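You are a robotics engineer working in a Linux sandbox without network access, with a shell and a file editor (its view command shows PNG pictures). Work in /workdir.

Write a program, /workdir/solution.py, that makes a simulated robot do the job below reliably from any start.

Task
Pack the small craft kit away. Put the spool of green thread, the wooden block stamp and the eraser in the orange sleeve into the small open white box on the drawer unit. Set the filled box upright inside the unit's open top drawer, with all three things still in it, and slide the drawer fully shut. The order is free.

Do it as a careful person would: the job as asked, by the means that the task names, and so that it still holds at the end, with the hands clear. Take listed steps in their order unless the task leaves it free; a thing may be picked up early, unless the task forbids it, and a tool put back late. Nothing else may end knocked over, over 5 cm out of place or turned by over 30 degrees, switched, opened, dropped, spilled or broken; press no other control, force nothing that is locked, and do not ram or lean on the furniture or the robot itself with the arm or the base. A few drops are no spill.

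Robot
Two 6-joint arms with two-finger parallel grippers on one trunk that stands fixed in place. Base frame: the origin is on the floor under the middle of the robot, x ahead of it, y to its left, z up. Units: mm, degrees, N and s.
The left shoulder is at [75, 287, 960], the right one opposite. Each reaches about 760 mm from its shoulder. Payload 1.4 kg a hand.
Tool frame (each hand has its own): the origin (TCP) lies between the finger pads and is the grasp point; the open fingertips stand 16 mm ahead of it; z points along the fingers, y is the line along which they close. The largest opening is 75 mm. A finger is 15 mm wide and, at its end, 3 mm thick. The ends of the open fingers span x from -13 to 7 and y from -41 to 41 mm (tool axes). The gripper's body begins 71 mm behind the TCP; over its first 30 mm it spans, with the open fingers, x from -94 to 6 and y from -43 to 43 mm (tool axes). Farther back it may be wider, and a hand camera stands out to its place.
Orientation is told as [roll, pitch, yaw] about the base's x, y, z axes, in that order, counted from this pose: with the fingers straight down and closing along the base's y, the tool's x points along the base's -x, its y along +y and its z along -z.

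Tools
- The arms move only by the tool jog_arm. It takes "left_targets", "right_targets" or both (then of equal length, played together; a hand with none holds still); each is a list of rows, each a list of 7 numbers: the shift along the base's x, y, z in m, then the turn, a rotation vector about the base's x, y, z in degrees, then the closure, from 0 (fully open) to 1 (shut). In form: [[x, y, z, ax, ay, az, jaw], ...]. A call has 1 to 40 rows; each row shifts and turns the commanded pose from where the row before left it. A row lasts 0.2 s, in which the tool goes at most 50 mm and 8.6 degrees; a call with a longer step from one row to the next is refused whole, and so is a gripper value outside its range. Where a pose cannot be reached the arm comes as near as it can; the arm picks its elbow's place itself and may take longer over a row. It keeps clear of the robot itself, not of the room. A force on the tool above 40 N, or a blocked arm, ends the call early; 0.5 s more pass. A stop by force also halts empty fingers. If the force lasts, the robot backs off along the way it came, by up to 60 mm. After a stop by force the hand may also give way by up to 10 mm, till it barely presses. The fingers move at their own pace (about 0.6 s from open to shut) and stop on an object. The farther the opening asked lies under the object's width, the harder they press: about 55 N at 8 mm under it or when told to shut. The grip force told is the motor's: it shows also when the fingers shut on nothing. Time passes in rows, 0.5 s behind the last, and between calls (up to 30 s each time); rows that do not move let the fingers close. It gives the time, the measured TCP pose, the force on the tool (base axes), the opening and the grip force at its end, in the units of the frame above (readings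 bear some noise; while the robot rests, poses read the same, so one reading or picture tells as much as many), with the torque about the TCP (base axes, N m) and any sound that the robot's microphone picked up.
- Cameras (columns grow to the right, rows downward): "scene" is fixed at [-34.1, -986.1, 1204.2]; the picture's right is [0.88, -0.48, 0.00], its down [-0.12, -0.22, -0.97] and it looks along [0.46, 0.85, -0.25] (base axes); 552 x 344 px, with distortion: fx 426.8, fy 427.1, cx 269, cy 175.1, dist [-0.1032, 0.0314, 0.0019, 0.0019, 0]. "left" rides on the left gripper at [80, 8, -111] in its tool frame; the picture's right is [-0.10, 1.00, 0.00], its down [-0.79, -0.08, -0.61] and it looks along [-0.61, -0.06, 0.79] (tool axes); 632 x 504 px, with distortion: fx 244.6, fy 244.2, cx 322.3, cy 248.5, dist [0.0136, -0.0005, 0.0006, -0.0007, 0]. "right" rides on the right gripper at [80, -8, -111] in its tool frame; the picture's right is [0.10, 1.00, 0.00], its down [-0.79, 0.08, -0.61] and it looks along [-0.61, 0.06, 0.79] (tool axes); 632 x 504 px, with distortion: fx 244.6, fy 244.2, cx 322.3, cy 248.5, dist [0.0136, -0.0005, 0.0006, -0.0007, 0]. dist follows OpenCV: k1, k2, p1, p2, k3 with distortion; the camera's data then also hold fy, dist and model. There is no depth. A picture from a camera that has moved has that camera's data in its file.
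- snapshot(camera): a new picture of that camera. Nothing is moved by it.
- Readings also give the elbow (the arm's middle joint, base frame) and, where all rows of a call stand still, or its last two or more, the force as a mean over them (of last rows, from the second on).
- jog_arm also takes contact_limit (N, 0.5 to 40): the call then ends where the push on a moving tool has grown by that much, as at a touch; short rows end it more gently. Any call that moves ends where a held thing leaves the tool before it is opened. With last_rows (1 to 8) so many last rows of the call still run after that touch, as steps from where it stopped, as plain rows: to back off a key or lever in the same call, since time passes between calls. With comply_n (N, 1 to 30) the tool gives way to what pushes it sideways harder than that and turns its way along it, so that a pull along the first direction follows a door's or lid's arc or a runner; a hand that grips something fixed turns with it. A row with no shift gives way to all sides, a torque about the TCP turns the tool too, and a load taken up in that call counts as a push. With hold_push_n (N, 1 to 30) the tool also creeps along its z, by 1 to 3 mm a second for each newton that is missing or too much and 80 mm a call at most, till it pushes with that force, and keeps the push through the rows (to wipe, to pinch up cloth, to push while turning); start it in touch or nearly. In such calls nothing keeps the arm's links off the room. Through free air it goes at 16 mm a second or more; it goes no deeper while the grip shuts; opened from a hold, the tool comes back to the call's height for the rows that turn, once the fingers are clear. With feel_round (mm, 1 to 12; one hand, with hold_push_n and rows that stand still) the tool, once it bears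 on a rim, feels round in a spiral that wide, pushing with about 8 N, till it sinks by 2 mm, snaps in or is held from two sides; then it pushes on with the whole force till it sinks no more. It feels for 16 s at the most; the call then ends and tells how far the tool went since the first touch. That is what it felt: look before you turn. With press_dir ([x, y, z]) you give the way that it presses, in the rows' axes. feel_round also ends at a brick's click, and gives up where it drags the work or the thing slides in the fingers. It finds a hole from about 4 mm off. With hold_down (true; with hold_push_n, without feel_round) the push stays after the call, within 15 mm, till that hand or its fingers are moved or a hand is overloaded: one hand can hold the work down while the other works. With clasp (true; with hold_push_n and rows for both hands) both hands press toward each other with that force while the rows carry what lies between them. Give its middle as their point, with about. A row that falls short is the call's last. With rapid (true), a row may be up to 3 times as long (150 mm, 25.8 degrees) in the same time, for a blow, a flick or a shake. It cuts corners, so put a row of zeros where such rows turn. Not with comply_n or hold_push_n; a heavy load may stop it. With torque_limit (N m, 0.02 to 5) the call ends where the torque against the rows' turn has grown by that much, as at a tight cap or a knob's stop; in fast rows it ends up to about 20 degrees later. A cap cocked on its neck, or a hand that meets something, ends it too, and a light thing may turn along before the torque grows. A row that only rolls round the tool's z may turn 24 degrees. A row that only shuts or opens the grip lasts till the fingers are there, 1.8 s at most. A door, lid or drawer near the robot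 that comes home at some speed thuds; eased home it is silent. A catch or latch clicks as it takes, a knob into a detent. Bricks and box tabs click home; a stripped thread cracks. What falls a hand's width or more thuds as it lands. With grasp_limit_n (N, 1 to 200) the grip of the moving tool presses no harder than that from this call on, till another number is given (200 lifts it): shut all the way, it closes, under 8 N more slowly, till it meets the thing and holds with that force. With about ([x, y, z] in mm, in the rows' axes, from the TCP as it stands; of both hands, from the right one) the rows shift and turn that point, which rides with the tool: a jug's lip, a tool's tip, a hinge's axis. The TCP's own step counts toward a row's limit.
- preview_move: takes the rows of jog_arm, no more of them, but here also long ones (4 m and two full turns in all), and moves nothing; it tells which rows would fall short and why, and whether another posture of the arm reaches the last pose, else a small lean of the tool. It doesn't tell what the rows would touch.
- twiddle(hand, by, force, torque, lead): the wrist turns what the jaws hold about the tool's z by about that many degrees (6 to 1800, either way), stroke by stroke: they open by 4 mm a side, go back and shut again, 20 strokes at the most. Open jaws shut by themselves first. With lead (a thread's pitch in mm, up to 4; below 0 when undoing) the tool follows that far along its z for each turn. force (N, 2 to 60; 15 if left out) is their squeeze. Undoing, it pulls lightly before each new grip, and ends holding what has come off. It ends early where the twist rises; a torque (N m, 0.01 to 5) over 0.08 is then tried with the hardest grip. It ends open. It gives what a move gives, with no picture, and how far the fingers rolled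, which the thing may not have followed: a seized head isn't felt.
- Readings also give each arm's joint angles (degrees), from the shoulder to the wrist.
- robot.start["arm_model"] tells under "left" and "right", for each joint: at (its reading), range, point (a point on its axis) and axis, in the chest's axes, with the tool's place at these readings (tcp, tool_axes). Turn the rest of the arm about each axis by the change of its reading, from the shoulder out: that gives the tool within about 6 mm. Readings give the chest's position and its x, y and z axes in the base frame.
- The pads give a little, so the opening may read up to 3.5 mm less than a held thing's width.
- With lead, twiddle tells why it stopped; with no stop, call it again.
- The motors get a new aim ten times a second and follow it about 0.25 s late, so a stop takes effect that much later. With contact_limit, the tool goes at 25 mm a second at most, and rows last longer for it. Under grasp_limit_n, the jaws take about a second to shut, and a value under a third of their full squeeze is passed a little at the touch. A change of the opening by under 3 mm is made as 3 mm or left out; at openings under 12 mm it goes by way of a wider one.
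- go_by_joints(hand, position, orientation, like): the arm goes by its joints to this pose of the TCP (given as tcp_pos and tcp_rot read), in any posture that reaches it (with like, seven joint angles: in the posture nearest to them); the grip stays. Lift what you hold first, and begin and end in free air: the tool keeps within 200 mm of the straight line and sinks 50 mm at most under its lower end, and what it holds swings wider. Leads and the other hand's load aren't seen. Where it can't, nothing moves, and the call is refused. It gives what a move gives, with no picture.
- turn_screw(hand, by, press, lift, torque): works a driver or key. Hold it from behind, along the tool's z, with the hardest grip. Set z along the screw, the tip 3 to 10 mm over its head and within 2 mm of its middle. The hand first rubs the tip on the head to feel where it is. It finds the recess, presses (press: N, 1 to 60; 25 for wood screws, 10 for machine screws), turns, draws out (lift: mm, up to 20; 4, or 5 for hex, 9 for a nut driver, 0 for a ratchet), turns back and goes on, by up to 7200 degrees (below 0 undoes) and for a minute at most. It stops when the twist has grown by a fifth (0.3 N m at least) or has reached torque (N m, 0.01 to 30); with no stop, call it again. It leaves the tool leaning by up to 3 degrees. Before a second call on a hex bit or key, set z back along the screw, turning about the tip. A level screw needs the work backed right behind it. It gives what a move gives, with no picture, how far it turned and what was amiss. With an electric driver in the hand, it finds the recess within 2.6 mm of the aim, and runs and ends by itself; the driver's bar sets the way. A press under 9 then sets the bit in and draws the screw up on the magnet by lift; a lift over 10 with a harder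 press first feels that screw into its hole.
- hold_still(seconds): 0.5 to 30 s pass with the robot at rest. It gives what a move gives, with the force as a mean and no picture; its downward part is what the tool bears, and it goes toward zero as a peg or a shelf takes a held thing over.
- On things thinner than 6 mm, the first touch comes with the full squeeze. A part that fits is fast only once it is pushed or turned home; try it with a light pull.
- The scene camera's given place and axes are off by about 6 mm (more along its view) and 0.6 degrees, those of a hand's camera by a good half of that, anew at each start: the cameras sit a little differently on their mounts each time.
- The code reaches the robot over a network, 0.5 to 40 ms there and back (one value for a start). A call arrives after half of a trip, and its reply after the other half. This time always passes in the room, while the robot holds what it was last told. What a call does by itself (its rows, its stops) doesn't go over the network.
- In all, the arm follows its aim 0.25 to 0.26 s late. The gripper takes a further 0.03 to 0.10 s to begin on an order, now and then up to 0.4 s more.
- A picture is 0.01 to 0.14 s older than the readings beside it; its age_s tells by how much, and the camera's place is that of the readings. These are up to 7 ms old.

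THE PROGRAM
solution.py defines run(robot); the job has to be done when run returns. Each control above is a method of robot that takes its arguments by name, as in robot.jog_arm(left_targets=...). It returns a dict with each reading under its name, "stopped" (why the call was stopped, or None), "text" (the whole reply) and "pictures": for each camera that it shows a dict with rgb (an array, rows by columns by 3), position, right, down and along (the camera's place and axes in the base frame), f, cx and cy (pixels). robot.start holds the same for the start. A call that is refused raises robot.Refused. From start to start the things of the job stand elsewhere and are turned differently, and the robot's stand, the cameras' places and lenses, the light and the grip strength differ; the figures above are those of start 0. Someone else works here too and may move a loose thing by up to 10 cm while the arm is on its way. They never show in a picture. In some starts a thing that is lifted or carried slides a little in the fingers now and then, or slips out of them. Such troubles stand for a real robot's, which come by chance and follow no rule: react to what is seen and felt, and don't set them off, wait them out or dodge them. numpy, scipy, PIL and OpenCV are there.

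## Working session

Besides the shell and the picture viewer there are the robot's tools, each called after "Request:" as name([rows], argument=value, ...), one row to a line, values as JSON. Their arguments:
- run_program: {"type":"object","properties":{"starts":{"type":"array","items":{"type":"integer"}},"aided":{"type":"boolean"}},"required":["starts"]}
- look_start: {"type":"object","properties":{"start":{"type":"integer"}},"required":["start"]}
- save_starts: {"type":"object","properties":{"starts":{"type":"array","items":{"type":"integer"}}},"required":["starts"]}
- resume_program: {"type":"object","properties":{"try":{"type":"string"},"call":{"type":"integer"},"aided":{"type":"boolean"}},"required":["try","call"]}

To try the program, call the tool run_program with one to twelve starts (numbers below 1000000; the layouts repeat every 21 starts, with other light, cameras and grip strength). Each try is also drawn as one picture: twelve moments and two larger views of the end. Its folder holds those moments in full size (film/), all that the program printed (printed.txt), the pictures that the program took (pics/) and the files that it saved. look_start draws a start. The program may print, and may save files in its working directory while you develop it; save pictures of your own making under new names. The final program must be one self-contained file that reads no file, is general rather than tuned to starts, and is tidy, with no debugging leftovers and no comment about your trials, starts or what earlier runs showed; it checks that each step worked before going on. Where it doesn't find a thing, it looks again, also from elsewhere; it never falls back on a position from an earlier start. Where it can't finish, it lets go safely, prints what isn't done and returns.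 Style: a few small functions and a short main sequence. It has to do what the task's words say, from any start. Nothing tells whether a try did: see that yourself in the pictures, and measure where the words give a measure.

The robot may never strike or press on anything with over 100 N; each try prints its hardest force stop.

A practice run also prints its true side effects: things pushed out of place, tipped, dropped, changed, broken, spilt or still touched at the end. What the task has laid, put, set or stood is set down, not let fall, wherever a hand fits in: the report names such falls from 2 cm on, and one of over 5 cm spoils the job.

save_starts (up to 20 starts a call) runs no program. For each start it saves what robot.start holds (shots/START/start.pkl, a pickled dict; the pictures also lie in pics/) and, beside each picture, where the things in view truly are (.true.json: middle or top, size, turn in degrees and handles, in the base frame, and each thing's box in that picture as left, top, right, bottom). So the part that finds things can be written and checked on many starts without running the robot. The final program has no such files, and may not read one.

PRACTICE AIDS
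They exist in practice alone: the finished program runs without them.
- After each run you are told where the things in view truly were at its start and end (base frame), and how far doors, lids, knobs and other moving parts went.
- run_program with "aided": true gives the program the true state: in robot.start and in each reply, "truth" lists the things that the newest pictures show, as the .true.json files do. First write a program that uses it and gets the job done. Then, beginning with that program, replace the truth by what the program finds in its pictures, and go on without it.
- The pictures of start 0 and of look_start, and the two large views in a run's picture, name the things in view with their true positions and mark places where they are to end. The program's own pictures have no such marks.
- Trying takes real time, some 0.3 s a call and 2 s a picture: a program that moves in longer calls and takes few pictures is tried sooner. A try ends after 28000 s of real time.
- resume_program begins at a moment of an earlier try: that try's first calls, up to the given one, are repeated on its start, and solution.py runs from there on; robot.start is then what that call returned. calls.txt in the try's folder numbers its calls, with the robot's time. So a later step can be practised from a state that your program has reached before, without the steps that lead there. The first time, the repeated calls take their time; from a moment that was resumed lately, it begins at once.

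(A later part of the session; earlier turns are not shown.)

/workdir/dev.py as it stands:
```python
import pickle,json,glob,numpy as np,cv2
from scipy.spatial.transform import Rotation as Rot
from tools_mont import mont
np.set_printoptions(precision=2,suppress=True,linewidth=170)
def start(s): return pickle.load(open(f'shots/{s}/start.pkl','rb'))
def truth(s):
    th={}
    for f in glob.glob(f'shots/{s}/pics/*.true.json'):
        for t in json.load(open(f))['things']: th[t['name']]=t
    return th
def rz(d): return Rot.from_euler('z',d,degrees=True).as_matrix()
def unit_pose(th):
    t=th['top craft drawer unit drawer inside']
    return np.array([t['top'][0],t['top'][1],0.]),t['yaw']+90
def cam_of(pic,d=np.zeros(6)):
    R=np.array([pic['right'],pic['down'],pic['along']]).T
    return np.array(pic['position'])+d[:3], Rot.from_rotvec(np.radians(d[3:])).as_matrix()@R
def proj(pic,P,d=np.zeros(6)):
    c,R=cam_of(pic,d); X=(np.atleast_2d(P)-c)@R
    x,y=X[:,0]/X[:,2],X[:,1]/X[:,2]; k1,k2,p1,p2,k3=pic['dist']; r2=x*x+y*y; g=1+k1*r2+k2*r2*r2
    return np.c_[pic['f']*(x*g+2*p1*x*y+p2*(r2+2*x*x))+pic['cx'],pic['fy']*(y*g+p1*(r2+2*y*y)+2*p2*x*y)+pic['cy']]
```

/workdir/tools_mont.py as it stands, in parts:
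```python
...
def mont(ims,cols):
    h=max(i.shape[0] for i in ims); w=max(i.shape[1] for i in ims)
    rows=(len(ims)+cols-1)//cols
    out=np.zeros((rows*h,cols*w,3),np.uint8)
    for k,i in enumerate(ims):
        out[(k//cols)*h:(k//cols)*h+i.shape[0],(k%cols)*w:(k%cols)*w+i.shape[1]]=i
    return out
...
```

```bash
cd /workdir; cat devfit.py; cat /tmp/e2.py; cat tools_sum.py; cat tools_mont.py; python tools_sum.py
```

```text
from dev import *
from scipy.ndimage import map_coordinates
def unit_model(opened=240):
    """origin: middle of the top's front edge, on the floor"""
    f=-opened
    S=[]
    def seg(a,b,tag): S.append((np.array(a,float),np.array(b,float),tag))
    for s in(1,-1):
        seg((0,200*s,780),(420,200*s,780),'side')
        seg((0,182*s,780),(420,182*s,780),'seam')
        seg((0,200*s,780),(0,200*s,600),'post')
        seg((f+19,162*s,730),(0,162*s,730),'wall')
        seg((f+19,160*s,649),(100,160*s,649),'floor')
        seg((f,178*s,757),(f,178*s,640),'fpost')
    seg((0,-200,780),(0,200,780),'front'); seg((420,-200,780),(420,200,780),'back')
    seg((0,-182,762),(0,182,762),'under')
    seg((f,-178,757),(f,178,757),'fo'); seg((f+16,-178,757),(f+16,178,757),'fi')
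    seg((f+19,-160,730),(f+19,160,730),'iw'); seg((f+19,-160,649),(f+19,160,649),'if')
    return S
def draw(pic,segs,d=np.zeros(6),k=1,col=(0,0,255),im=None):
    if im is None: im=cv2.resize(np.ascontiguousarray(pic['rgb'][:,:,::-1]),None,fx=k,fy=k,interpolation=cv2.INTER_CUBIC)
    c,R=cam_of(pic,d)
    for a,b,*_ in segs:
        P=np.linspace(a,b,40); P=P[(P-c)@R[:,2]>20]
        if len(P)<2: continue
        q=(proj(pic,P,d)+.5)*k-.5
        for p in q:
            if abs(p).max()<5000: cv2.circle(im,(int(round(p[0])),int(round(p[1]))),0,col,-1 if k<2 else 2)
    return im
def place(S,o,yaw): return [(o+rz(yaw)@a,o+rz(yaw)@b,t) for a,b,t in S]
def cuboid(size):
    l,w,h=size; S=[]
    c=[(-l/2,-w/2),(l/2,-w/2),(l/2,w/2),(-l/2,w/2)]
    for i in range(4):
        for z in(0,h): S.append((np.array([*c[i],z]),np.array([*c[(i+1)%4],z]),''))
        S.append((np.array([*c[i],0]),np.array([*c[i],h]),''))
    return S
def world(th):
    u,yaw=unit_pose(th); S=place(unit_model(),u+rz(yaw)@[40,0,0],yaw)
    for n in('thread spool','storage box','wood block stamp','eraser'):
        t=th[n]; S+=place(cuboid(t['size']),np.array([*t['centre'][:2],780]),t['yaw'])
    return S

from scipy.optimize import least_squares
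def solids(th,opened=240):
    u,yaw=unit_pose(th); o=u+rz(yaw)@[40,0,0]; f=-opened
    B=[((0,-200,762),(420,200,780)),((0,182,0),(420,200,780)),((0,-200,0),(420,-182,780)),((f,-178,640),(f+16,178,757)),
       ((f+16,160,640),(f+400,163,730)),((f+16,-163,640),(f+400,-160,730)),((f+16,-160,640),(f+19,160,730)),((f+16,-160,640),(f+400,160,649))]
    out=[(o,rz(yaw),np.array(a,float),np.array(b,float)) for a,b in B]
    for n in('thread spool','storage box','wood block stamp','eraser'):
        t=th[n]; l,w,h=t['size']; out.append((np.array([*t['centre'][:2],780]),rz(t['yaw']),np.array([-l/2,-w/2,0]),np.array([l/2,w/2,h])))
    return out
def visible(P,c,B,m=1.5):
    ok=np.ones(len(P),bool)
    for o,R,lo,hi in B:
        p=(P-o)@R; d=(c-o)@R-p; d[np.abs(d)<1e-9]=1e-9
        mm=np.minimum(m,(hi-lo)/2.5)
        t0=(lo+mm-p)/d; t1=(hi-mm-p)/d
        a=np.minimum(t0,t1).max(1); b=np.maximum(t0,t1).min(1)
        ok&=~((a<b)&(b>0)&(a<1))
    return ok
def samples(S,step=8):
    P=[];T=[];G=[]
    for a,b,t in S:
        L=np.linalg.norm(b-a); n=max(2,int(L/step))
        for k in (np.arange(n)+.5)/n: P.append(a+k*(b-a)); T.append((b-a)/L); G.append(t)
    return np.array(P),np.array(T),np.array(G)
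def gripmask(L,cam,gap):
    ims=[l['pic']['rgb'].astype(np.float32).mean(2) for l in L if l['cam']==cam and abs(l['gap']-gap)<2]
    m=(np.max(ims,0)<95)
    m=cv2.morphologyEx(m.astype(np.uint8),cv2.MORPH_CLOSE,np.ones((9,9)))
    return cv2.dilate(m,np.ones((9,9)))>0
def edge_maps(rgb,sig,mask=None,nb=12):
    g=np.log(rgb.astype(np.float32)+12); g=cv2.GaussianBlur(g,(0,0),0.8)
    gx=cv2.Sobel(g,-1,1,0,scale=1/8); gy=cv2.Sobel(g,-1,0,1,scale=1/8)
    k=np.argmax(gx*gx+gy*gy,2)[...,None]; gx=np.take_along_axis(gx,k,2)[...,0]; gy=np.take_along_axis(gy,k,2)[...,0]
    e=cv2.Canny((gx*20000).astype(np.int16),(gy*20000).astype(np.int16),120,240,L2gradient=True)>0
    if mask is not None: e&=~mask
    ang=np.arctan2(gy,gx)%np.pi
    D=[]
    for b in range(nb):
        da=np.abs((ang-b*np.pi/nb+np.pi/2)%np.pi-np.pi/2)
        D.append(cv2.distanceTransform((~(e&(da<np.radians(15)))).astype(np.uint8),cv2.DIST_L2,5))
    return np.array(D),e
def projm(pic,P,ds):
    c,R=cam_of(pic); Rs=Rot.from_rotvec(np.radians(ds[:,3:])).as_matrix()@R
    X=(P[None]-(c+ds[:,None,:3]))@Rs
    z=np.maximum(X[...,2],1); x,y=X[...,0]/z,X[...,1]/z; k1,k2,p1,p2,k3=pic['dist']; r2=np.minimum(x*x+y*y,9); g=1+k1*r2+k2*r2*r2
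    return np.stack([pic['f']*(x*g+2*p1*x*y+p2*(r2+2*x*x))+pic['cx'],pic['fy']*(y*g+p1*(r2+2*y*y)+2*p2*x*y)+pic['cy']],-1)
def fit_cam(pic,th,mask,S=None,sd=(8,8,8,3,3,3),seed=0):
    P,T,G=samples(S or world(th),10); c,R=cam_of(pic); H,W=pic['rgb'].shape[:2]
    ok=visible(P,c,solids(th))&((P-c)@R[:,2]>30); P,T,G=P[ok],T[ok],G[ok]
    q=proj(pic,P); ok=(q[:,0]>-20)&(q[:,0]<W+20)&(q[:,1]>-20)&(q[:,1]<H+20); P,T,G,q=P[ok],T[ok],G[ok],q[ok]
    t=proj(pic,P+T)-q; b=np.round((np.arctan2(t[:,1],t[:,0])+np.pi/2)%np.pi/np.pi*12).astype(int)%12
    D,e=edge_maps(pic['rgb'],1,mask)
    rng=np.random.default_rng(seed); mu=np.zeros(6); C=np.diag(np.square(sd)); sd=np.array(sd)
    for s in (10,8,6,5,4,3,3,2,2,2,1.5,1.5,1.5,1.5):
        ds=rng.multivariate_normal(mu,C,600); q=np.round(projm(pic,P,ds)).astype(int)
        ins=(q[...,0]>=0)&(q[...,0]<W)&(q[...,1]>=0)&(q[...,1]<H)
        x=q[...,0].clip(0,W-1); y=q[...,1].clip(0,H-1)
        v=np.exp(-.5*(D[b[None],y,x]/s)**2); v=np.where(ins&~mask[y,x],v,.4)
        sc=v.sum(1)-1.0*((ds/sd)**2).sum(1)
        el=ds[np.argsort(-sc)[:40]]; mu=el.mean(0); C=np.cov(el.T)*1.6+np.diag((sd*0.02)**2)
    return mu,sc.max()/len(P)
import sys; sys.path.insert(0,'/workdir')
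from devfit import *
def edges(rgb):
    g=np.log(rgb.astype(np.float32)+10)
    ch=np.dstack([g.mean(2),0.5*(g[...,0]-g[...,2]),0.5*(g[...,1]-.5*g[...,0]-.5*g[...,2])])
    ch=cv2.GaussianBlur(ch,(0,0),0.7)
    gx=cv2.Sobel(ch,-1,1,0,scale=1/8); gy=cv2.Sobel(ch,-1,0,1,scale=1/8)
    out=[]
    yy,xx=np.mgrid[-6:7,-6:7]
    Y,X=np.mgrid[:g.shape[0],:g.shape[1]].astype(np.float32)
    S=[]
    for b in range(12):
        c,s=np.float32(np.cos(b*np.pi/12)),np.float32(np.sin(b*np.pi/12))
        k=np.exp(-.5*((xx*c+yy*s)/.5)**2-.5*((yy*c-xx*s)/2.2)**2).astype(np.float32); k/=k.sum()
        d=cv2.filter2D(gx*c+gy*s,-1,k); S.append(np.sqrt((d*d).sum(2)))
    S=np.array(S); noise=np.median(S[:,::3,::3]); best=S.max(0)
    for b in range(12):
        c,s=np.float32(np.cos(b*np.pi/12)),np.float32(np.sin(b*np.pi/12)); m=S[b]
        sh=lambda t:cv2.remap(m,X+t*c,Y+t*s,cv2.INTER_LINEAR)
        out.append((m>=sh(1))&(m>=sh(-1))&(m>.9*best)&(m>1.25*np.minimum(sh(2.5),sh(-2.5))+2.2*noise+0.001))
    return np.array(out),noise
import time
ims=[]
L=pickle.load(open('runs/007_start14/log.pkl','rb'))
for rgb,crop in [(start(s)['pictures']['scene']['rgb'],c) for s,c in((3,(150,150)),(5,(230,150)),(6,(150,100)),(14,(200,150)))]+[(L[i]['pic']['rgb'],None) for i in(0,8)]:
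    t=time.time(); e,n=edges(rgb); print(n,time.time()-t)
    g=np.log(rgb.astype(np.float32)+10); a=cv2.GaussianBlur(g[...,2]-g[...,0],(0,0),1.5); a-=np.median(a)
    tr=[np.ascontiguousarray(rgb[...,::-1]),np.dstack([e.any(0)*255]*3).astype(np.uint8),np.dstack([np.clip(128+a*900,0,255)]*3).astype(np.uint8)]
    if crop: tr=[cv2.resize(t[crop[1]:crop[1]+150,crop[0]:crop[0]+316],None,fx=2,fy=2,interpolation=0) for t in tr]
    else: tr=[t[:300] for t in tr]
    ims+=tr
cv2.imwrite('viz/a.png',mont(ims,3))
import json,pickle,glob,os,sys
for s in sorted(int(os.path.basename(p)) for p in glob.glob('shots/*')):
    th={}
    for f in glob.glob(f'shots/{s}/pics/*.true.json'):
        for t in json.load(open(f))['things']: th[t['name']]=t
    d=pickle.load(open(f'shots/{s}/start.pkl','rb'))
    print('--',s,d['left_tcp_pos'],d['right_tcp_pos'],d['chest position'],'scene',d['pictures']['scene']['position'],d['pictures']['scene']['rgb'].shape,d['pictures']['left']['rgb'].shape,d['pictures']['left']['f'])
    for n,t in th.items():
        if 'punch' in n and n!='circle punch': continue
        print('   ',n,{k:v for k,v in t.items() if k in('centre','top','size','yaw','foot_top_z','handles','axis','now')})
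import pickle,sys,numpy as np,cv2
def mont(ims,cols):
    h=max(i.shape[0] for i in ims); w=max(i.shape[1] for i in ims)
    rows=(len(ims)+cols-1)//cols
    out=np.zeros((rows*h,cols*w,3),np.uint8)
    for k,i in enumerate(ims):
        out[(k//cols)*h:(k//cols)*h+i.shape[0],(k%cols)*w:(k%cols)*w+i.shape[1]]=i
    return out
if __name__=='__main__':
    cam=sys.argv[1]; ss=[int(a) for a in sys.argv[3:]]
    ims=[]
    for s in ss:
        d=pickle.load(open(f'shots/{s}/start.pkl','rb'))
        im=np.ascontiguousarray(d['pictures'][cam]['rgb'][:,:,::-1])
        cv2.putText(im,str(s),(5,20),0,0.7,(0,0,255),2)
        ims.append(im)
    cv2.imwrite(sys.argv[2],mont(ims,3))
-- 0 [257.3, 94.9, 1016.3] [288.7, -165.4, 1016.0] [-0.1, 0.0, 960.0] scene [ -34.1 -986.1 1204.2] (344, 552, 3) (504, 632, 3) 244.6
    thread spool {'centre': [699.0, -114.0, 801.0], 'size': [28.0, 28.0, 43.0], 'yaw': -1.0, 'foot_top_z': [780.0, 823.0]}
    storage box {'centre': [733.0, -1.0, 802.0], 'size': [130.0, 100.0, 45.0], 'yaw': -165.0, 'foot_top_z': [780.0, 825.0]}
    wood block stamp {'centre': [562.0, -57.0, 793.0], 'size': [54.0, 32.0, 27.0], 'yaw': -13.0, 'foot_top_z': [780.0, 807.0]}
    eraser {'centre': [708.0, 125.0, 786.0], 'size': [62.0, 22.0, 12.0], 'yaw': -43.0, 'foot_top_z': [780.0, 792.0]}
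    top craft drawer unit drawer inside {'top': [491.0, -30.0, 649.0], 'size': [320.0, 362.0], 'yaw': -90.0}
    top craft drawer unit drawer {'centre': [408.0, -30.0, 680.0], 'handles': [[250.0, -30.0, 699.0]], 'axis': [-1.0, 0.0, 0.0], 'now': 240.0}
    circle punch {'centre': [441.0, -380.0, 784.0], 'size': [60.0, 118.0, 48.0], 'yaw': -90.0, 'foot_top_z': [760.0, 808.0]}
-- 1 [295.2, 153.3, 1016.9] [262.3, -460.6, 1015.4] [-0.2, 0.0, 960.2] scene [  71.3 -860.7 1054.5] (344, 552, 3) (504, 632, 3) 244.6
    thread spool {'centre': [684.0, -128.0, 801.0], 'size': [28.0, 28.0, 43.0], 'yaw': 43.0, 'foot_top_z': [780.0, 823.0]}
    storage box {'centre': [708.0, 14.0, 802.0], 'size': [130.0, 100.0, 45.0], 'yaw': -7.0, 'foot_top_z': [780.0, 825.0]}
    wood block stamp {'centre': [612.0, -110.0, 793.0], 'size': [54.0, 32.0, 27.0], 'yaw': 28.0, 'foot_top_z': [780.0, 807.0]}
    eraser {'centre': [696.0, 168.0, 786.0], 'size': [62.0, 22.0, 12.0], 'yaw': 136.0, 'foot_top_z': [780.0, 792.0]}
    top craft drawer unit drawer inside {'top': [541.0, 20.0, 649.0], 'size': [320.0, 362.0], 'yaw': -90.0}
    top craft drawer unit drawer {'centre': [458.0, 20.0, 680.0], 'handles': [[300.0, 20.0, 699.0]], 'axis': [-1.0, 0.0, 0.0], 'now': 240.0}
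    orange card strip {'centre': [475.0, -540.0, 760.0]}
    circle punch {'centre': [491.0, -330.0, 784.0], 'size': [60.0, 118.0, 48.0], 'yaw': -90.0, 'foot_top_z': [760.0, 808.0]}
    brown kraft card {'centre': [485.0, -665.0, 760.0]}
    press crank {'centre': [649.0, -485.0, 863.0], 'handles': [[630.0, -485.0, 881.0]], 'axis': [1.0, 0.0, 0.0], 'now': 0.0}
-- 2 [280.9, 338.5, 1015.6] [397.2, -302.8, 884.0] [0.0, -0.0, 959.9] scene [ 762.3  163.8 1798. ] (344, 552, 3) (504, 632, 3) 244.6
    thread spool {'centre': [720.0, 467.0, 801.0], 'size': [28.0, 28.0, 43.0], 'yaw': -62.0, 'foot_top_z': [780.0, 823.0]}
    storage box {'centre': [528.0, 498.0, 802.0], 'size': [130.0, 100.0, 45.0], 'yaw': 100.0, 'foot_top_z': [780.0, 825.0]}
    wood block stamp {'centre': [557.0, 307.0, 793.0], 'size': [54.0, 32.0, 27.0], 'yaw': 154.0, 'foot_top_z': [780.0, 807.0]}
    eraser {'centre': [479.0, 617.0, 786.0], 'size': [62.0, 22.0, 12.0], 'yaw': -158.0, 'foot_top_z': [780.0, 792.0]}
    top craft drawer unit drawer inside {'top': [439.0, 326.0, 649.0], 'size': [320.0, 362.0], 'yaw': -45.0}
    top craft drawer unit drawer {'centre': [381.0, 267.0, 680.0], 'handles': [[269.0, 156.0, 699.0]], 'axis': [-0.71, -0.71, 0.0], 'now': 240.0}
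-- 3 [253.1, 105.3, 1016.2] [259.6, -462.5, 1015.0] [0.0, 0.1, 960.1] scene [ 414.2 -975.4 1240.2] (344, 552, 3) (504, 632, 3) 244.6
    thread spool {'centre': [804.0, -103.0, 801.0], 'size': [28.0, 28.0, 43.0], 'yaw': 154.0, 'foot_top_z': [780.0, 823.0]}
    storage box {'centre': [604.0, -7.0, 802.0], 'size': [130.0, 100.0, 45.0], 'yaw': -81.0, 'foot_top_z': [780.0, 825.0]}
    wood block stamp {'centre': [735.0, -127.0, 793.0], 'size': [54.0, 32.0, 27.0], 'yaw': -156.0, 'foot_top_z': [780.0, 807.0]}
    eraser {'centre': [667.0, 144.0, 786.0], 'size': [62.0, 22.0, 12.0], 'yaw': -57.0, 'foot_top_z': [780.0, 792.0]}
    top craft drawer unit drawer inside {'top': [491.0, 20.0, 649.0], 'size': [320.0, 362.0], 'yaw': -90.0}
    top craft drawer unit drawer {'centre': [408.0, 20.0, 680.0], 'handles': [[250.0, 20.0, 699.0]], 'axis': [-1.0, 0.0, 0.0], 'now': 240.0}
    orange card strip {'centre': [425.0, -540.0, 760.0]}
    circle punch {'centre': [441.0, -330.0, 784.0], 'size': [60.0, 118.0, 48.0], 'yaw': -90.0, 'foot_top_z': [760.0, 808.0]}
    brown kraft card {'centre': [435.0, -665.0, 760.0]}
    press crank {'centre': [599.0, -485.0, 863.0], 'handles': [[580.0, -485.0, 881.0]], 'axis': [1.0, 0.0, 0.0], 'now': 0.0}
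-- 4 [260.8, 75.9, 1017.4] [298.3, -147.1, 1016.5] [0.0, 0.1, 960.0] scene [ -29.9 -568.1 1176.6] (344, 552, 3) (504, 632, 3) 244.6
    thread spool {'centre': [709.0, -176.0, 801.0], 'size': [28.0, 28.0, 43.0], 'yaw': 94.0, 'foot_top_z': [780.0, 823.0]}
    storage box {'centre': [678.0, -19.0, 802.0], 'size': [130.0, 100.0, 45.0], 'yaw': -137.0, 'foot_top_z': [780.0, 825.0]}
    wood block stamp {'centre': [616.0, -177.0, 793.0], 'size': [54.0, 32.0, 27.0], 'yaw': 100.0, 'foot_top_z': [780.0, 807.0]}
    eraser {'centre': [730.0, 96.0, 786.0], 'size': [62.0, 22.0, 12.0], 'yaw': 169.0, 'foot_top_z': [780.0, 792.0]}
    top craft drawer unit drawer inside {'top': [541.0, -30.0, 649.0], 'size': [320.0, 362.0], 'yaw': -90.0}
    top craft drawer unit drawer {'centre': [458.0, -30.0, 680.0], 'handles': [[300.0, -30.0, 699.0]], 'axis': [-1.0, 0.0, 0.0], 'now': 240.0}
    circle punch {'centre': [491.0, -380.0, 784.0], 'size': [60.0, 118.0, 48.0], 'yaw': -90.0, 'foot_top_z': [760.0, 808.0]}
-- 5 [280.5, 360.8, 1015.8] [397.2, -298.3, 884.5] [-0.1, -0.0, 959.7] scene [1008.  -570.7 1061.9] (344, 552, 3) (504, 632, 3) 244.6
    thread spool {'centre': [542.0, 338.0, 801.0], 'size': [28.0, 28.0, 43.0], 'yaw': 122.0, 'foot_top_z': [780.0, 823.0]}
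    storage box {'centre': [629.0, 503.0, 802.0], 'size': [130.0, 100.0, 45.0], 'yaw': -150.0, 'foot_top_z': [780.0, 825.0]}
    wood block stamp {'centre': [643.0, 304.0, 793.0], 'size': [54.0, 32.0, 27.0], 'yaw': 157.0, 'foot_top_z': [780.0, 807.0]}
    eraser {'centre': [524.0, 575.0, 786.0], 'size': [62.0, 22.0, 12.0], 'yaw': 41.0, 'foot_top_z': [780.0, 792.0]}
    top craft drawer unit drawer inside {'top': [439.0, 326.0, 649.0], 'size': [320.0, 362.0], 'yaw': -45.0}
    top craft drawer unit drawer {'centre': [381.0, 267.0, 680.0], 'handles': [[269.0, 156.0, 699.0]], 'axis': [-0.71, -0.71, 0.0], 'now': 240.0}
< truncated lines 216-243 >
...0.0, 100.0, 45.0], 'yaw': 158.0, 'foot_top_z': [780.0, 825.0]}
    wood block stamp {'centre': [566.0, -253.0, 793.0], 'size': [54.0, 32.0, 27.0], 'yaw': 32.0, 'foot_top_z': [780.0, 807.0]}
    eraser {'centre': [618.0, 72.0, 786.0], 'size': [62.0, 22.0, 12.0], 'yaw': 15.0, 'foot_top_z': [780.0, 792.0]}
    top craft drawer unit drawer inside {'top': [491.0, -80.0, 649.0], 'size': [320.0, 362.0], 'yaw': -90.0}
    top craft drawer unit drawer {'centre': [408.0, -80.0, 680.0], 'handles': [[250.0, -80.0, 699.0]], 'axis': [-1.0, 0.0, 0.0], 'now': 240.0}
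    circle punch {'centre': [441.0, -430.0, 784.0], 'size': [60.0, 118.0, 48.0], 'yaw': -90.0, 'foot_top_z': [760.0, 808.0]}
-- 10 [232.0, 317.3, 1014.8] [397.0, -302.9, 884.6] [0.1, -0.0, 960.0] scene [1206.4 -290.6 1210.4] (344, 552, 3) (504, 632, 3) 244.6
    thread spool {'centre': [733.0, 442.0, 801.0], 'size': [28.0, 28.0, 43.0], 'yaw': 102.0, 'foot_top_z': [780.0, 823.0]}
    storage box {'centre': [424.0, 490.0, 802.0], 'size': [130.0, 100.0, 45.0], 'yaw': 142.0, 'foot_top_z': [780.0, 825.0]}
    wood block stamp {'centre': [626.0, 268.0, 793.0], 'size': [54.0, 32.0, 27.0], 'yaw': 162.0, 'foot_top_z': [780.0, 807.0]}
    eraser {'centre': [504.0, 579.0, 786.0], 'size': [62.0, 22.0, 12.0], 'yaw': 74.0, 'foot_top_z': [780.0, 792.0]}
    top craft drawer unit drawer inside {'top': [439.0, 326.0, 649.0], 'size': [320.0, 362.0], 'yaw': -45.0}
    top craft drawer unit drawer {'centre': [381.0, 267.0, 680.0], 'handles': [[269.0, 156.0, 699.0]], 'axis': [-0.71, -0.71, 0.0], 'now': 240.0}
-- 11 [257.1, 94.4, 1016.7] [284.6, -172.8, 1016.3] [-0.2, 0.1, 959.9] scene [  64.4 -682.3 1115.8] (344, 552, 3) (504, 632, 3) 244.6
    thread spool {'centre': [733.0, -34.0, 801.0], 'size': [28.0, 28.0, 43.0], 'yaw': 111.0, 'foot_top_z': [780.0, 823.0]}
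    storage box {'centre': [609.0, -72.0, 802.0], 'size': [130.0, 100.0, 45.0], 'yaw': 108.0, 'foot_top_z': [780.0, 825.0]}
    wood block stamp {'centre': [641.0, -193.0, 793.0], 'size': [54.0, 32.0, 27.0], 'yaw': -6.0, 'foot_top_z': [780.0, 807.0]}
    eraser {'centre': [689.0, 88.0, 786.0], 'size': [62.0, 22.0, 12.0], 'yaw': -5.0, 'foot_top_z': [780.0, 792.0]}
    top craft drawer unit drawer inside {'top': [491.0, -30.0, 649.0], 'size': [320.0, 362.0], 'yaw': -90.0}
    top craft drawer unit drawer {'centre': [408.0, -30.0, 680.0], 'handles': [[250.0, -30.0, 699.0]], 'axis': [-1.0, 0.0, 0.0], 'now': 240.0}
    circle punch {'centre': [441.0, -380.0, 784.0], 'size': [60.0, 118.0, 48.0], 'yaw': -90.0, 'foot_top_z': [760.0, 808.0]}
-- 12 [302.9, 137.3, 1016.7] [301.2, -151.8, 1019.6] [0.2, -0.0, 960.0] scene [ 379.  -762.7 1178.3] (344, 552, 3) (504, 632, 3) 244.6
    thread spool {'centre': [766.0, -74.0, 801.0], 'size': [28.0, 28.0, 43.0], 'yaw': -90.0, 'foot_top_z': [780.0, 823.0]}
    storage box {'centre': [785.0, 52.0, 802.0], 'size': [130.0, 100.0, 45.0], 'yaw': -41.0, 'foot_top_z': [780.0, 825.0]}
    wood block stamp {'centre': [606.0, -146.0, 793.0], 'size': [54.0, 32.0, 27.0], 'yaw': -30.0, 'foot_top_z': [780.0, 807.0]}
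    eraser {'centre': [631.0, 60.0, 786.0], 'size': [62.0, 22.0, 12.0], 'yaw': -119.0, 'foot_top_z': [780.0, 792.0]}
    top craft drawer unit drawer inside {'top': [541.0, -30.0, 649.0], 'size': [320.0, 362.0], 'yaw': -90.0}
    top craft drawer unit drawer {'centre': [458.0, -30.0, 680.0], 'handles': [[300.0, -30.0, 699.0]], 'axis': [-1.0, 0.0, 0.0], 'now': 240.0}
    circle punch {'centre': [491.0, -380.0, 784.0], 'size': [60.0, 118.0, 48.0], 'yaw': -90.0, 'foot_top_z': [760.0, 808.0]}
-- 13 [265.2, 62.6, 1017.3] [280.5, -179.5, 1016.3] [-0.0, -0.1, 960.1] scene [ 367.8 -836.9 1121.8] (344, 552, 3) (504, 632, 3) 244.6
    thread spool {'centre': [752.0, -222.0, 801.0], 'size': [28.0, 28.0, 43.0], 'yaw': -177.0, 'foot_top_z': [780.0, 823.0]}
    storage box {'centre': [680.0, -113.0, 802.0], 'size': [130.0, 100.0, 45.0], 'yaw': 172.0, 'foot_top_z': [780.0, 825.0]}
    wood block stamp {'centre': [599.0, -235.0, 793.0], 'size': [54.0, 32.0, 27.0], 'yaw': 8.0, 'foot_top_z': [780.0, 807.0]}
    eraser {'centre': [672.0, 55.0, 786.0], 'size': [62.0, 22.0, 12.0], 'yaw': -121.0, 'foot_top_z': [780.0, 792.0]}
    top craft drawer unit drawer inside {'top': [491.0, -80.0, 649.0], 'size': [320.0, 362.0], 'yaw': -90.0}
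    top craft drawer unit drawer {'centre': [408.0, -80.0, 680.0], 'handles': [[250.0, -80.0, 699.0]], 'axis': [-1.0, 0.0, 0.0], 'now': 240.0}
    circle punch {'centre': [441.0, -430.0, 784.0], 'size': [60.0, 118.0, 48.0], 'yaw': -90.0, 'foot_top_z': [760.0, 808.0]}
-- 14 [232.8, 315.9, 1015.1] [398.0, -303.1, 884.4] [-0.0, -0.0, 960.0] scene [1100.4 -410.7 1128.1] (344, 552, 3) (504, 632, 3) 244.6
    thread spool {'centre': [683.0, 355.0, 801.0], 'size': [28.0, 28.0, 43.0], 'yaw': -54.0, 'foot_top_z': [780.0, 823.0]}
    storage box {'centre': [520.0, 324.0, 802.0], 'size': [130.0, 100.0, 45.0], 'yaw': -20.0, 'foot_top_z': [780.0, 825.0]}
    wood block stamp {'centre': [548.0, 165.0, 793.0], 'size': [54.0, 32.0, 27.0], 'yaw': 85.0, 'foot_top_z': [780.0, 807.0]}
    eraser {'centre': [475.0, 478.0, 786.0], 'size': [62.0, 22.0, 12.0], 'yaw': -69.0, 'foot_top_z': [780.0, 792.0]}
    top craft drawer unit drawer inside {'top': [404.0, 220.0, 649.0], 'size': [320.0, 362.0], 'yaw': -45.0}
    top craft drawer unit drawer {'centre': [345.0, 161.0, 680.0], 'handles': [[233.0, 49.0, 699.0]], 'axis': [-0.71, -0.71, 0.0], 'now': 240.0}
    circle punch {'centre': [616.0, -63.0, 784.0], 'size': [60.0, 118.0, 48.0], 'yaw': -45.0, 'foot_top_z': [760.0, 808.0]}
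    orange card strip {'centre': [753.0, -223.0, 760.0]}
-- 15 [157.5, 537.5, 1015.0] [398.2, -300.5, 884.3] [-0.1, 0.1, 959.9] scene [ 995.8 -456.2 1256.7] (344, 552, 3) (504, 632, 3) 244.6
    thread spool {'centre': [585.0, 573.0, 801.0], 'size': [28.0, 28.0, 43.0], 'yaw': 62.0, 'foot_top_z': [780.0, 823.0]}
    storage box {'centre': [366.0, 508.0, 802.0], 'size': [130.0, 100.0, 45.0], 'yaw': 137.0, 'foot_top_z': [780.0, 825.0]}
    wood block stamp {'centre': [528.0, 343.0, 793.0], 'size': [54.0, 32.0, 27.0], 'yaw': 100.0, 'foot_top_z': [780.0, 807.0]}
    eraser {'centre': [482.0, 580.0, 786.0], 'size': [62.0, 22.0, 12.0], 'yaw': 121.0, 'foot_top_z': [780.0, 792.0]}
    top craft drawer unit drawer inside {'top': [368.0, 397.0, 649.0], 'size': [320.0, 362.0], 'yaw': -45.0}
    top craft drawer unit drawer {'centre': [310.0, 338.0, 680.0], 'handles': [[198.0, 226.0, 699.0]], 'axis': [-0.71, -0.71, 0.0], 'now': 240.0}
    orange card strip {'centre': [718.0, -46.0, 760.0]}
-- 16 [303.9, 134.6, 1016.8] [301.4, -140.6, 1016.2] [-0.1, -0.2, 960.0] scene [ 382.7 -702.1 1224.3] (344, 552, 3) (504, 632, 3) 244.6
    thread spool {'centre': [733.0, -36.0, 801.0], 'size': [28.0, 28.0, 43.0], 'yaw': -72.0, 'foot_top_z': [780.0, 823.0]}
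    storage box {'centre': [588.0, 46.0, 802.0], 'size': [130.0, 100.0, 45.0], 'yaw': -91.0, 'foot_top_z': [780.0, 825.0]}
    wood block stamp {'centre': [626.0, -112.0, 793.0], 'size': [54.0, 32.0, 27.0], 'yaw': -71.0, 'foot_top_z': [780.0, 807.0]}
    eraser {'centre': [684.0, 82.0, 786.0], 'size': [62.0, 22.0, 12.0], 'yaw': -100.0, 'foot_top_z': [780.0, 792.0]}
    top craft drawer unit drawer inside {'top': [491.0, 20.0, 649.0], 'size': [320.0, 362.0], 'yaw': -90.0}
    top craft drawer unit drawer {'centre': [408.0, 20.0, 680.0], 'handles': [[250.0, 20.0, 699.0]], 'axis': [-1.0, 0.0, 0.0], 'now': 240.0}
    circle punch {'centre': [441.0, -330.0, 784.0], 'size': [60.0, 118.0, 48.0], 'yaw': -90.0, 'foot_top_z': [760.0, 808.0]}
-- 17 [253.6, 98.0, 1016.8] [283.2, -175.8, 1016.2] [-0.1, 0.1, 960.0] scene [ 360.5 -845.8 1032.5] (344, 552, 3) (504, 632, 3) 244.6
    thread spool {'centre': [724.0, -106.0, 801.0], 'size': [28.0, 28.0, 43.0], 'yaw': 164.0, 'foot_top_z': [780.0, 823.0]}
    storage box {'centre': [546.0, 56.0, 802.0], 'size': [130.0, 100.0, 45.0], 'yaw': 149.0, 'foot_top_z': [780.0, 825.0]}
    wood block stamp {'centre': [575.0, -199.0, 793.0], 'size': [54.0, 32.0, 27.0], 'yaw': 86.0, 'foot_top_z': [780.0, 807.0]}
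    eraser {'centre': [664.0, 43.0, 786.0], 'size': [62.0, 22.0, 12.0], 'yaw': 70.0, 'foot_top_z': [780.0, 792.0]}
    top craft drawer unit drawer inside {'top': [441.0, -30.0, 649.0], 'size': [320.0, 362.0], 'yaw': -90.0}
    top craft drawer unit drawer {'centre': [358.0, -30.0, 680.0], 'handles': [[200.0, -30.0, 699.0]], 'axis': [-1.0, 0.0, 0.0], 'now': 240.0}
    circle punch {'centre': [391.0, -380.0, 784.0], 'size': [60.0, 118.0, 48.0], 'yaw': -90.0, 'foot_top_z': [760.0, 808.0]}
-- 18 [252.1, 109.2, 1015.8] [292.6, -163.1, 1016.4] [0.0, 0.2, 959.9] scene [  290.8 -1067.7  1341.2] (344, 552, 3) (504, 632, 3) 244.6
    thread spool {'centre': [666.0, -94.0, 801.0], 'size': [28.0, 28.0, 43.0], 'yaw': -34.0, 'foot_top_z': [780.0, 823.0]}
    storage box {'centre': [642.0, -5.0, 802.0], 'size': [130.0, 100.0, 45.0], 'yaw': -2.0, 'foot_top_z': [780.0, 825.0]}
    wood block stamp {'centre': [547.0, -134.0, 793.0], 'size': [54.0, 32.0, 27.0], 'yaw': -74.0, 'foot_top_z': [780.0, 807.0]}
    eraser {'centre': [568.0, 114.0, 786.0], 'size': [62.0, 22.0, 12.0], 'yaw': 101.0, 'foot_top_z': [780.0, 792.0]}
    top craft drawer unit drawer inside {'top': [441.0, -30.0, 649.0], 'size': [320.0, 362.0], 'yaw': -90.0}
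    top craft drawer unit drawer {'centre': [358.0, -30.0, 680.0], 'handles': [[200.0, -30.0, 699.0]], 'axis': [-1.0, 0.0, 0.0], 'now': 240.0}
    circle punch {'centre': [391.0, -380.0, 784.0], 'size': [60.0, 118.0, 48.0], 'yaw': -90.0, 'foot_top_z': [760.0, 808.0]}
-- 19 [247.1, 368.7, 1015.7] [397.4, -302.7, 884.1] [-0.1, 0.1, 960.0] scene [ 951.  -534.  1264.7] (344, 552, 3) (504, 632, 3) 244.6
    thread spool {'centre': [662.0, 397.0, 801.0], 'size': [28.0, 28.0, 43.0], 'yaw': 139.0, 'foot_top_z': [780.0, 823.0]}
    storage box {'centre': [604.0, 526.0, 802.0], 'size': [130.0, 100.0, 45.0], 'yaw': -52.0, 'foot_top_z': [780.0, 825.0]}
    wood block stamp {'centre': [515.0, 406.0, 793.0], 'size': [54.0, 32.0, 27.0], 'yaw': 18.0, 'foot_top_z': [780.0, 807.0]}
    eraser {'centre': [434.0, 512.0, 786.0], 'size': [62.0, 22.0, 12.0], 'yaw': -18.0, 'foot_top_z': [780.0, 792.0]}
    top craft drawer unit drawer inside {'top': [439.0, 326.0, 649.0], 'size': [320.0, 362.0], 'yaw': -45.0}
    top craft drawer unit drawer {'centre': [381.0, 267.0, 680.0], 'handles': [[269.0, 156.0, 699.0]], 'axis': [-0.71, -0.71, 0.0], 'now': 240.0}
-- 20 [252.8, 101.0, 1016.5] [279.2, -179.8, 1015.6] [0.1, 0.1, 960.0] scene [ 271.5 -774.9 1173.2] (344, 552, 3) (504, 632, 3) 244.6
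    thread spool {'centre': [740.0, -181.0, 801.0], 'size': [28.0, 28.0, 43.0], 'yaw': 84.0, 'foot_top_z': [780.0, 823.0]}
    storage box {'centre': [688.0, -26.0, 802.0], 'size': [130.0, 100.0, 45.0], 'yaw': -14.0, 'foot_top_z': [780.0, 825.0]}
    wood block stamp {'centre': [508.0, -142.0, 793.0], 'size': [54.0, 32.0, 27.0], 'yaw': -79.0, 'foot_top_z': [780.0, 807.0]}
    eraser {'centre': [571.0, 78.0, 786.0], 'size': [62.0, 22.0, 12.0], 'yaw': -62.0, 'foot_top_z': [780.0, 792.0]}
    top craft drawer unit drawer inside {'top': [441.0, -30.0, 649.0], 'size': [320.0, 362.0], 'yaw': -90.0}
    top craft drawer unit drawer {'centre': [358.0, -30.0, 680.0], 'handles': [[200.0, -30.0, 699.0]], 'axis': [-1.0, 0.0, 0.0], 'now': 240.0}
    circle punch {'centre': [391.0, -380.0, 784.0], 'size': [60.0, 118.0, 48.0], 'yaw': -90.0, 'foot_top_z': [760.0, 808.0]}
-- 21 [305.3, 135.1, 1017.1] [302.5, -141.7, 1016.3] [0.1, 0.2, 959.9] scene [ 501.7 -780.8 1166.9] (344, 552, 3) (504, 632, 3) 244.6
    thread spool {'centre': [699.0, -114.0, 801.0], 'size': [28.0, 28.0, 43.0], 'yaw': -1.0, 'foot_top_z': [780.0, 823.0]}
    storage box {'centre': [733.0, -1.0, 802.0], 'size': [130.0, 100.0, 45.0], 'yaw': -165.0, 'foot_top_z': [780.0, 825.0]}
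    wood block stamp {'centre': [562.0, -57.0, 793.0], 'size': [54.0, 32.0, 27.0], 'yaw': -13.0, 'foot_top_z': [780.0, 807.0]}
    eraser {'centre': [708.0, 125.0, 786.0], 'size': [62.0, 22.0, 12.0], 'yaw': -43.0, 'foot_top_z': [780.0, 792.0]}
    top craft drawer unit drawer inside {'top': [491.0, -30.0, 649.0], 'size': [320.0, 362.0], 'yaw': -90.0}
    top craft drawer unit drawer {'centre': [408.0, -30.0, 680.0], 'handles': [[250.0, -30.0, 699.0]], 'axis': [-1.0, 0.0, 0.0], 'now': 240.0}
    circle punch {'centre': [441.0, -380.0, 784.0], 'size': [60.0, 118.0, 48.0], 'yaw': -90.0, 'foot_top_z': [760.0, 808.0]}
-- 22 [254.8, 96.7, 1016.8] [262.6, -461.1, 1015.3] [-0.2, -0.1, 960.2] scene [ 212.1 -907.7 1131.4] (344, 552, 3) (504, 632, 3) 244.6
    thread spool {'centre': [684.0, -128.0, 801.0], 'size': [28.0, 28.0, 43.0], 'yaw': 43.0, 'foot_top_z': [780.0, 823.0]}
    storage box {'centre': [708.0, 14.0, 802.0], 'size': [130.0, 100.0, 45.0], 'yaw': -7.0, 'foot_top_z': [780.0, 825.0]}
    wood block stamp {'centre': [612.0, -110.0, 793.0], 'size': [54.0, 32.0, 27.0], 'yaw': 28.0, 'foot_top_z': [780.0, 807.0]}
    eraser {'centre': [696.0, 168.0, 786.0], 'size': [62.0, 22.0, 12.0], 'yaw': 136.0, 'foot_top_z': [780.0, 792.0]}
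    top craft drawer unit drawer inside {'top': [541.0, 20.0, 649.0], 'size': [320.0, 362.0], 'yaw': -90.0}
    top craft drawer unit drawer {'centre': [458.0, 20.0, 680.0], 'handles': [[300.0, 20.0, 699.0]], 'axis': [-1.0, 0.0, 0.0], 'now': 240.0}
    orange card strip {'centre': [475.0, -540.0, 760.0]}
    circle punch {'centre': [491.0, -330.0, 784.0], 'size': [60.0, 118.0, 48.0], 'yaw': -90.0, 'foot_top_z': [760.0, 808.0]}
    brown kraft card {'centre': [485.0, -665.0, 760.0]}
    press crank {'centre': [649.0, -485.0, 863.0], 'handles': [[630.0, -485.0, 881.0]], 'axis': [1.0, 0.0, 0.0], 'now': 0.0}
-- 42 [299.9, 145.5, 1017.2] [256.4, -466.9, 1014.4] [0.0, -0.0, 960.0] scene [ 737.4 -286.9 1748.4] (344, 552, 3) (504, 632, 3) 244.6
    thread spool {'centre': [699.0, -114.0, 801.0], 'size': [28.0, 28.0, 43.0], 'yaw': -1.0, 'foot_top_z': [780.0, 823.0]}
    storage box {'centre': [733.0, -1.0, 802.0], 'size': [130.0, 100.0, 45.0], 'yaw': -165.0, 'foot_top_z': [780.0, 825.0]}
    wood block stamp {'centre': [562.0, -57.0, 793.0], 'size': [54.0, 32.0, 27.0], 'yaw': -13.0, 'foot_top_z': [780.0, 807.0]}
    eraser {'centre': [708.0, 125.0, 786.0], 'size': [62.0, 22.0, 12.0], 'yaw': -43.0, 'foot_top_z': [780.0, 792.0]}
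    top craft drawer unit drawer inside {'top': [491.0, -30.0, 649.0], 'size': [320.0, 362.0], 'yaw': -90.0}
    top craft drawer unit drawer {'centre': [408.0, -30.0, 680.0], 'handles': [[250.0, -30.0, 699.0]], 'axis': [-1.0, 0.0, 0.0], 'now': 240.0}
    circle punch {'centre': [441.0, -380.0, 784.0], 'size': [60.0, 118.0, 48.0], 'yaw': -90.0, 'foot_top_z': [760.0, 808.0]}
    orange card strip {'centre': [425.0, -590.0, 760.0]}
    press crank {'centre': [599.0, -535.0, 863.0], 'handles': [[580.0, -535.0, 881.0]], 'axis': [1.0, 0.0, 0.0], 'now': 0.0}
    brown kraft card {'centre': [435.0, -715.0, 760.0]}
```

View /workdir/start0/pics/000_scene.png

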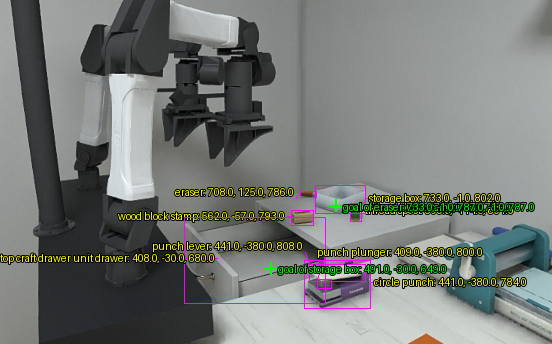

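```bash
cd /workdir; python - <<'E'
from dev import *
L=pickle.load(open('runs/007_start14/log.pkl','rb'))
ims=[np.ascontiguousarray(L[i]['pic']['rgb'][...,::-1]) for i in (0,2,4,7,10,13)]
cv2.imwrite('viz/a.png',mont(ims,3))
for i,l in enumerate(L): print(i,l['p'],l['q'],l['gap'],l['tag'])
ims=[np.ascontiguousarray(start(s)['pictures']['scene']['rgb'][...,::-1]) for s in (1,2,3,5,7,10,12,15,17,18,20,42)]
cv2.imwrite('viz/b.png',mont(ims,3))
E
```

```text
0 [496.1 316.3 926.5] [-2.1, 38.7, 0.0, 64.0, 67.1, 89.7, -2.0] 74.9 
1 [488.3 333.5 902.4] [-5.7, 28.9, 0.0, 85.5, 49.0, 78.5, -34.0] 74.9 
2 [492.8 292.  898.5] [3.9, 27.6, 0.0, 88.9, 45.2, 107.2, 41.3] 74.9 
3 [437.2 316.1 895.4] [-2.9, 2.8, 0.0, 128.4, 8.8, 88.4, -2.3] 74.9 
4 [471.3 468.5 864.2] [-22.4, 37.4, 0.0, 80.6, 47.1, 89.2, -2.2] 74.9 
5 [426.1 478.9 869.9] [-31.6, 17.9, 0.0, 112.9, 21.3, 67.5, -36.3] 74.9 
6 [457.5 430.8 868.9] [-12.2, 21.8, 0.0, 107.1, 26.4, 115.1, 42.1] 74.9 
7 [540.3 160.  870.1] [16.4, 52.4, 0.0, 53.0, 59.8, 89.4, -3.7] 74.9 
8 [504.  140.2 876. ] [24.8, 31.1, 0.0, 91.8, 30.6, 113.8, 39.0] 74.9 
9 [634.8 342.5 884.1] [-4.1, 50.6, 0.0, 58.0, 36.5, 90.5, 0.7] 74.9 
10 [575.7 337.5 881.8] [-4.1, 27.5, 0.0, 105.5, -2.8, 90.4, 0.5] 74.9 
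11 [360.5 168.6 921.5] [16.9, 17.3, 0.0, 97.9, 64.7, 90.1, 62.1] 74.9 
12 [344.2 209.7 919.7] [19.2, 16.2, 0.0, 99.8, 63.8, 90.0, -10.8] 74.9 
13 [232.6 149.3 910.9] [40.5, -7.2, 0.0, 126.3, 51.0, 91.9, 10.3] 74.9 
14 [367.1 176.  919.5] [27.0, 9.6, 0.0, 107.5, 54.6, 113.7, 70.4] 74.9 
```

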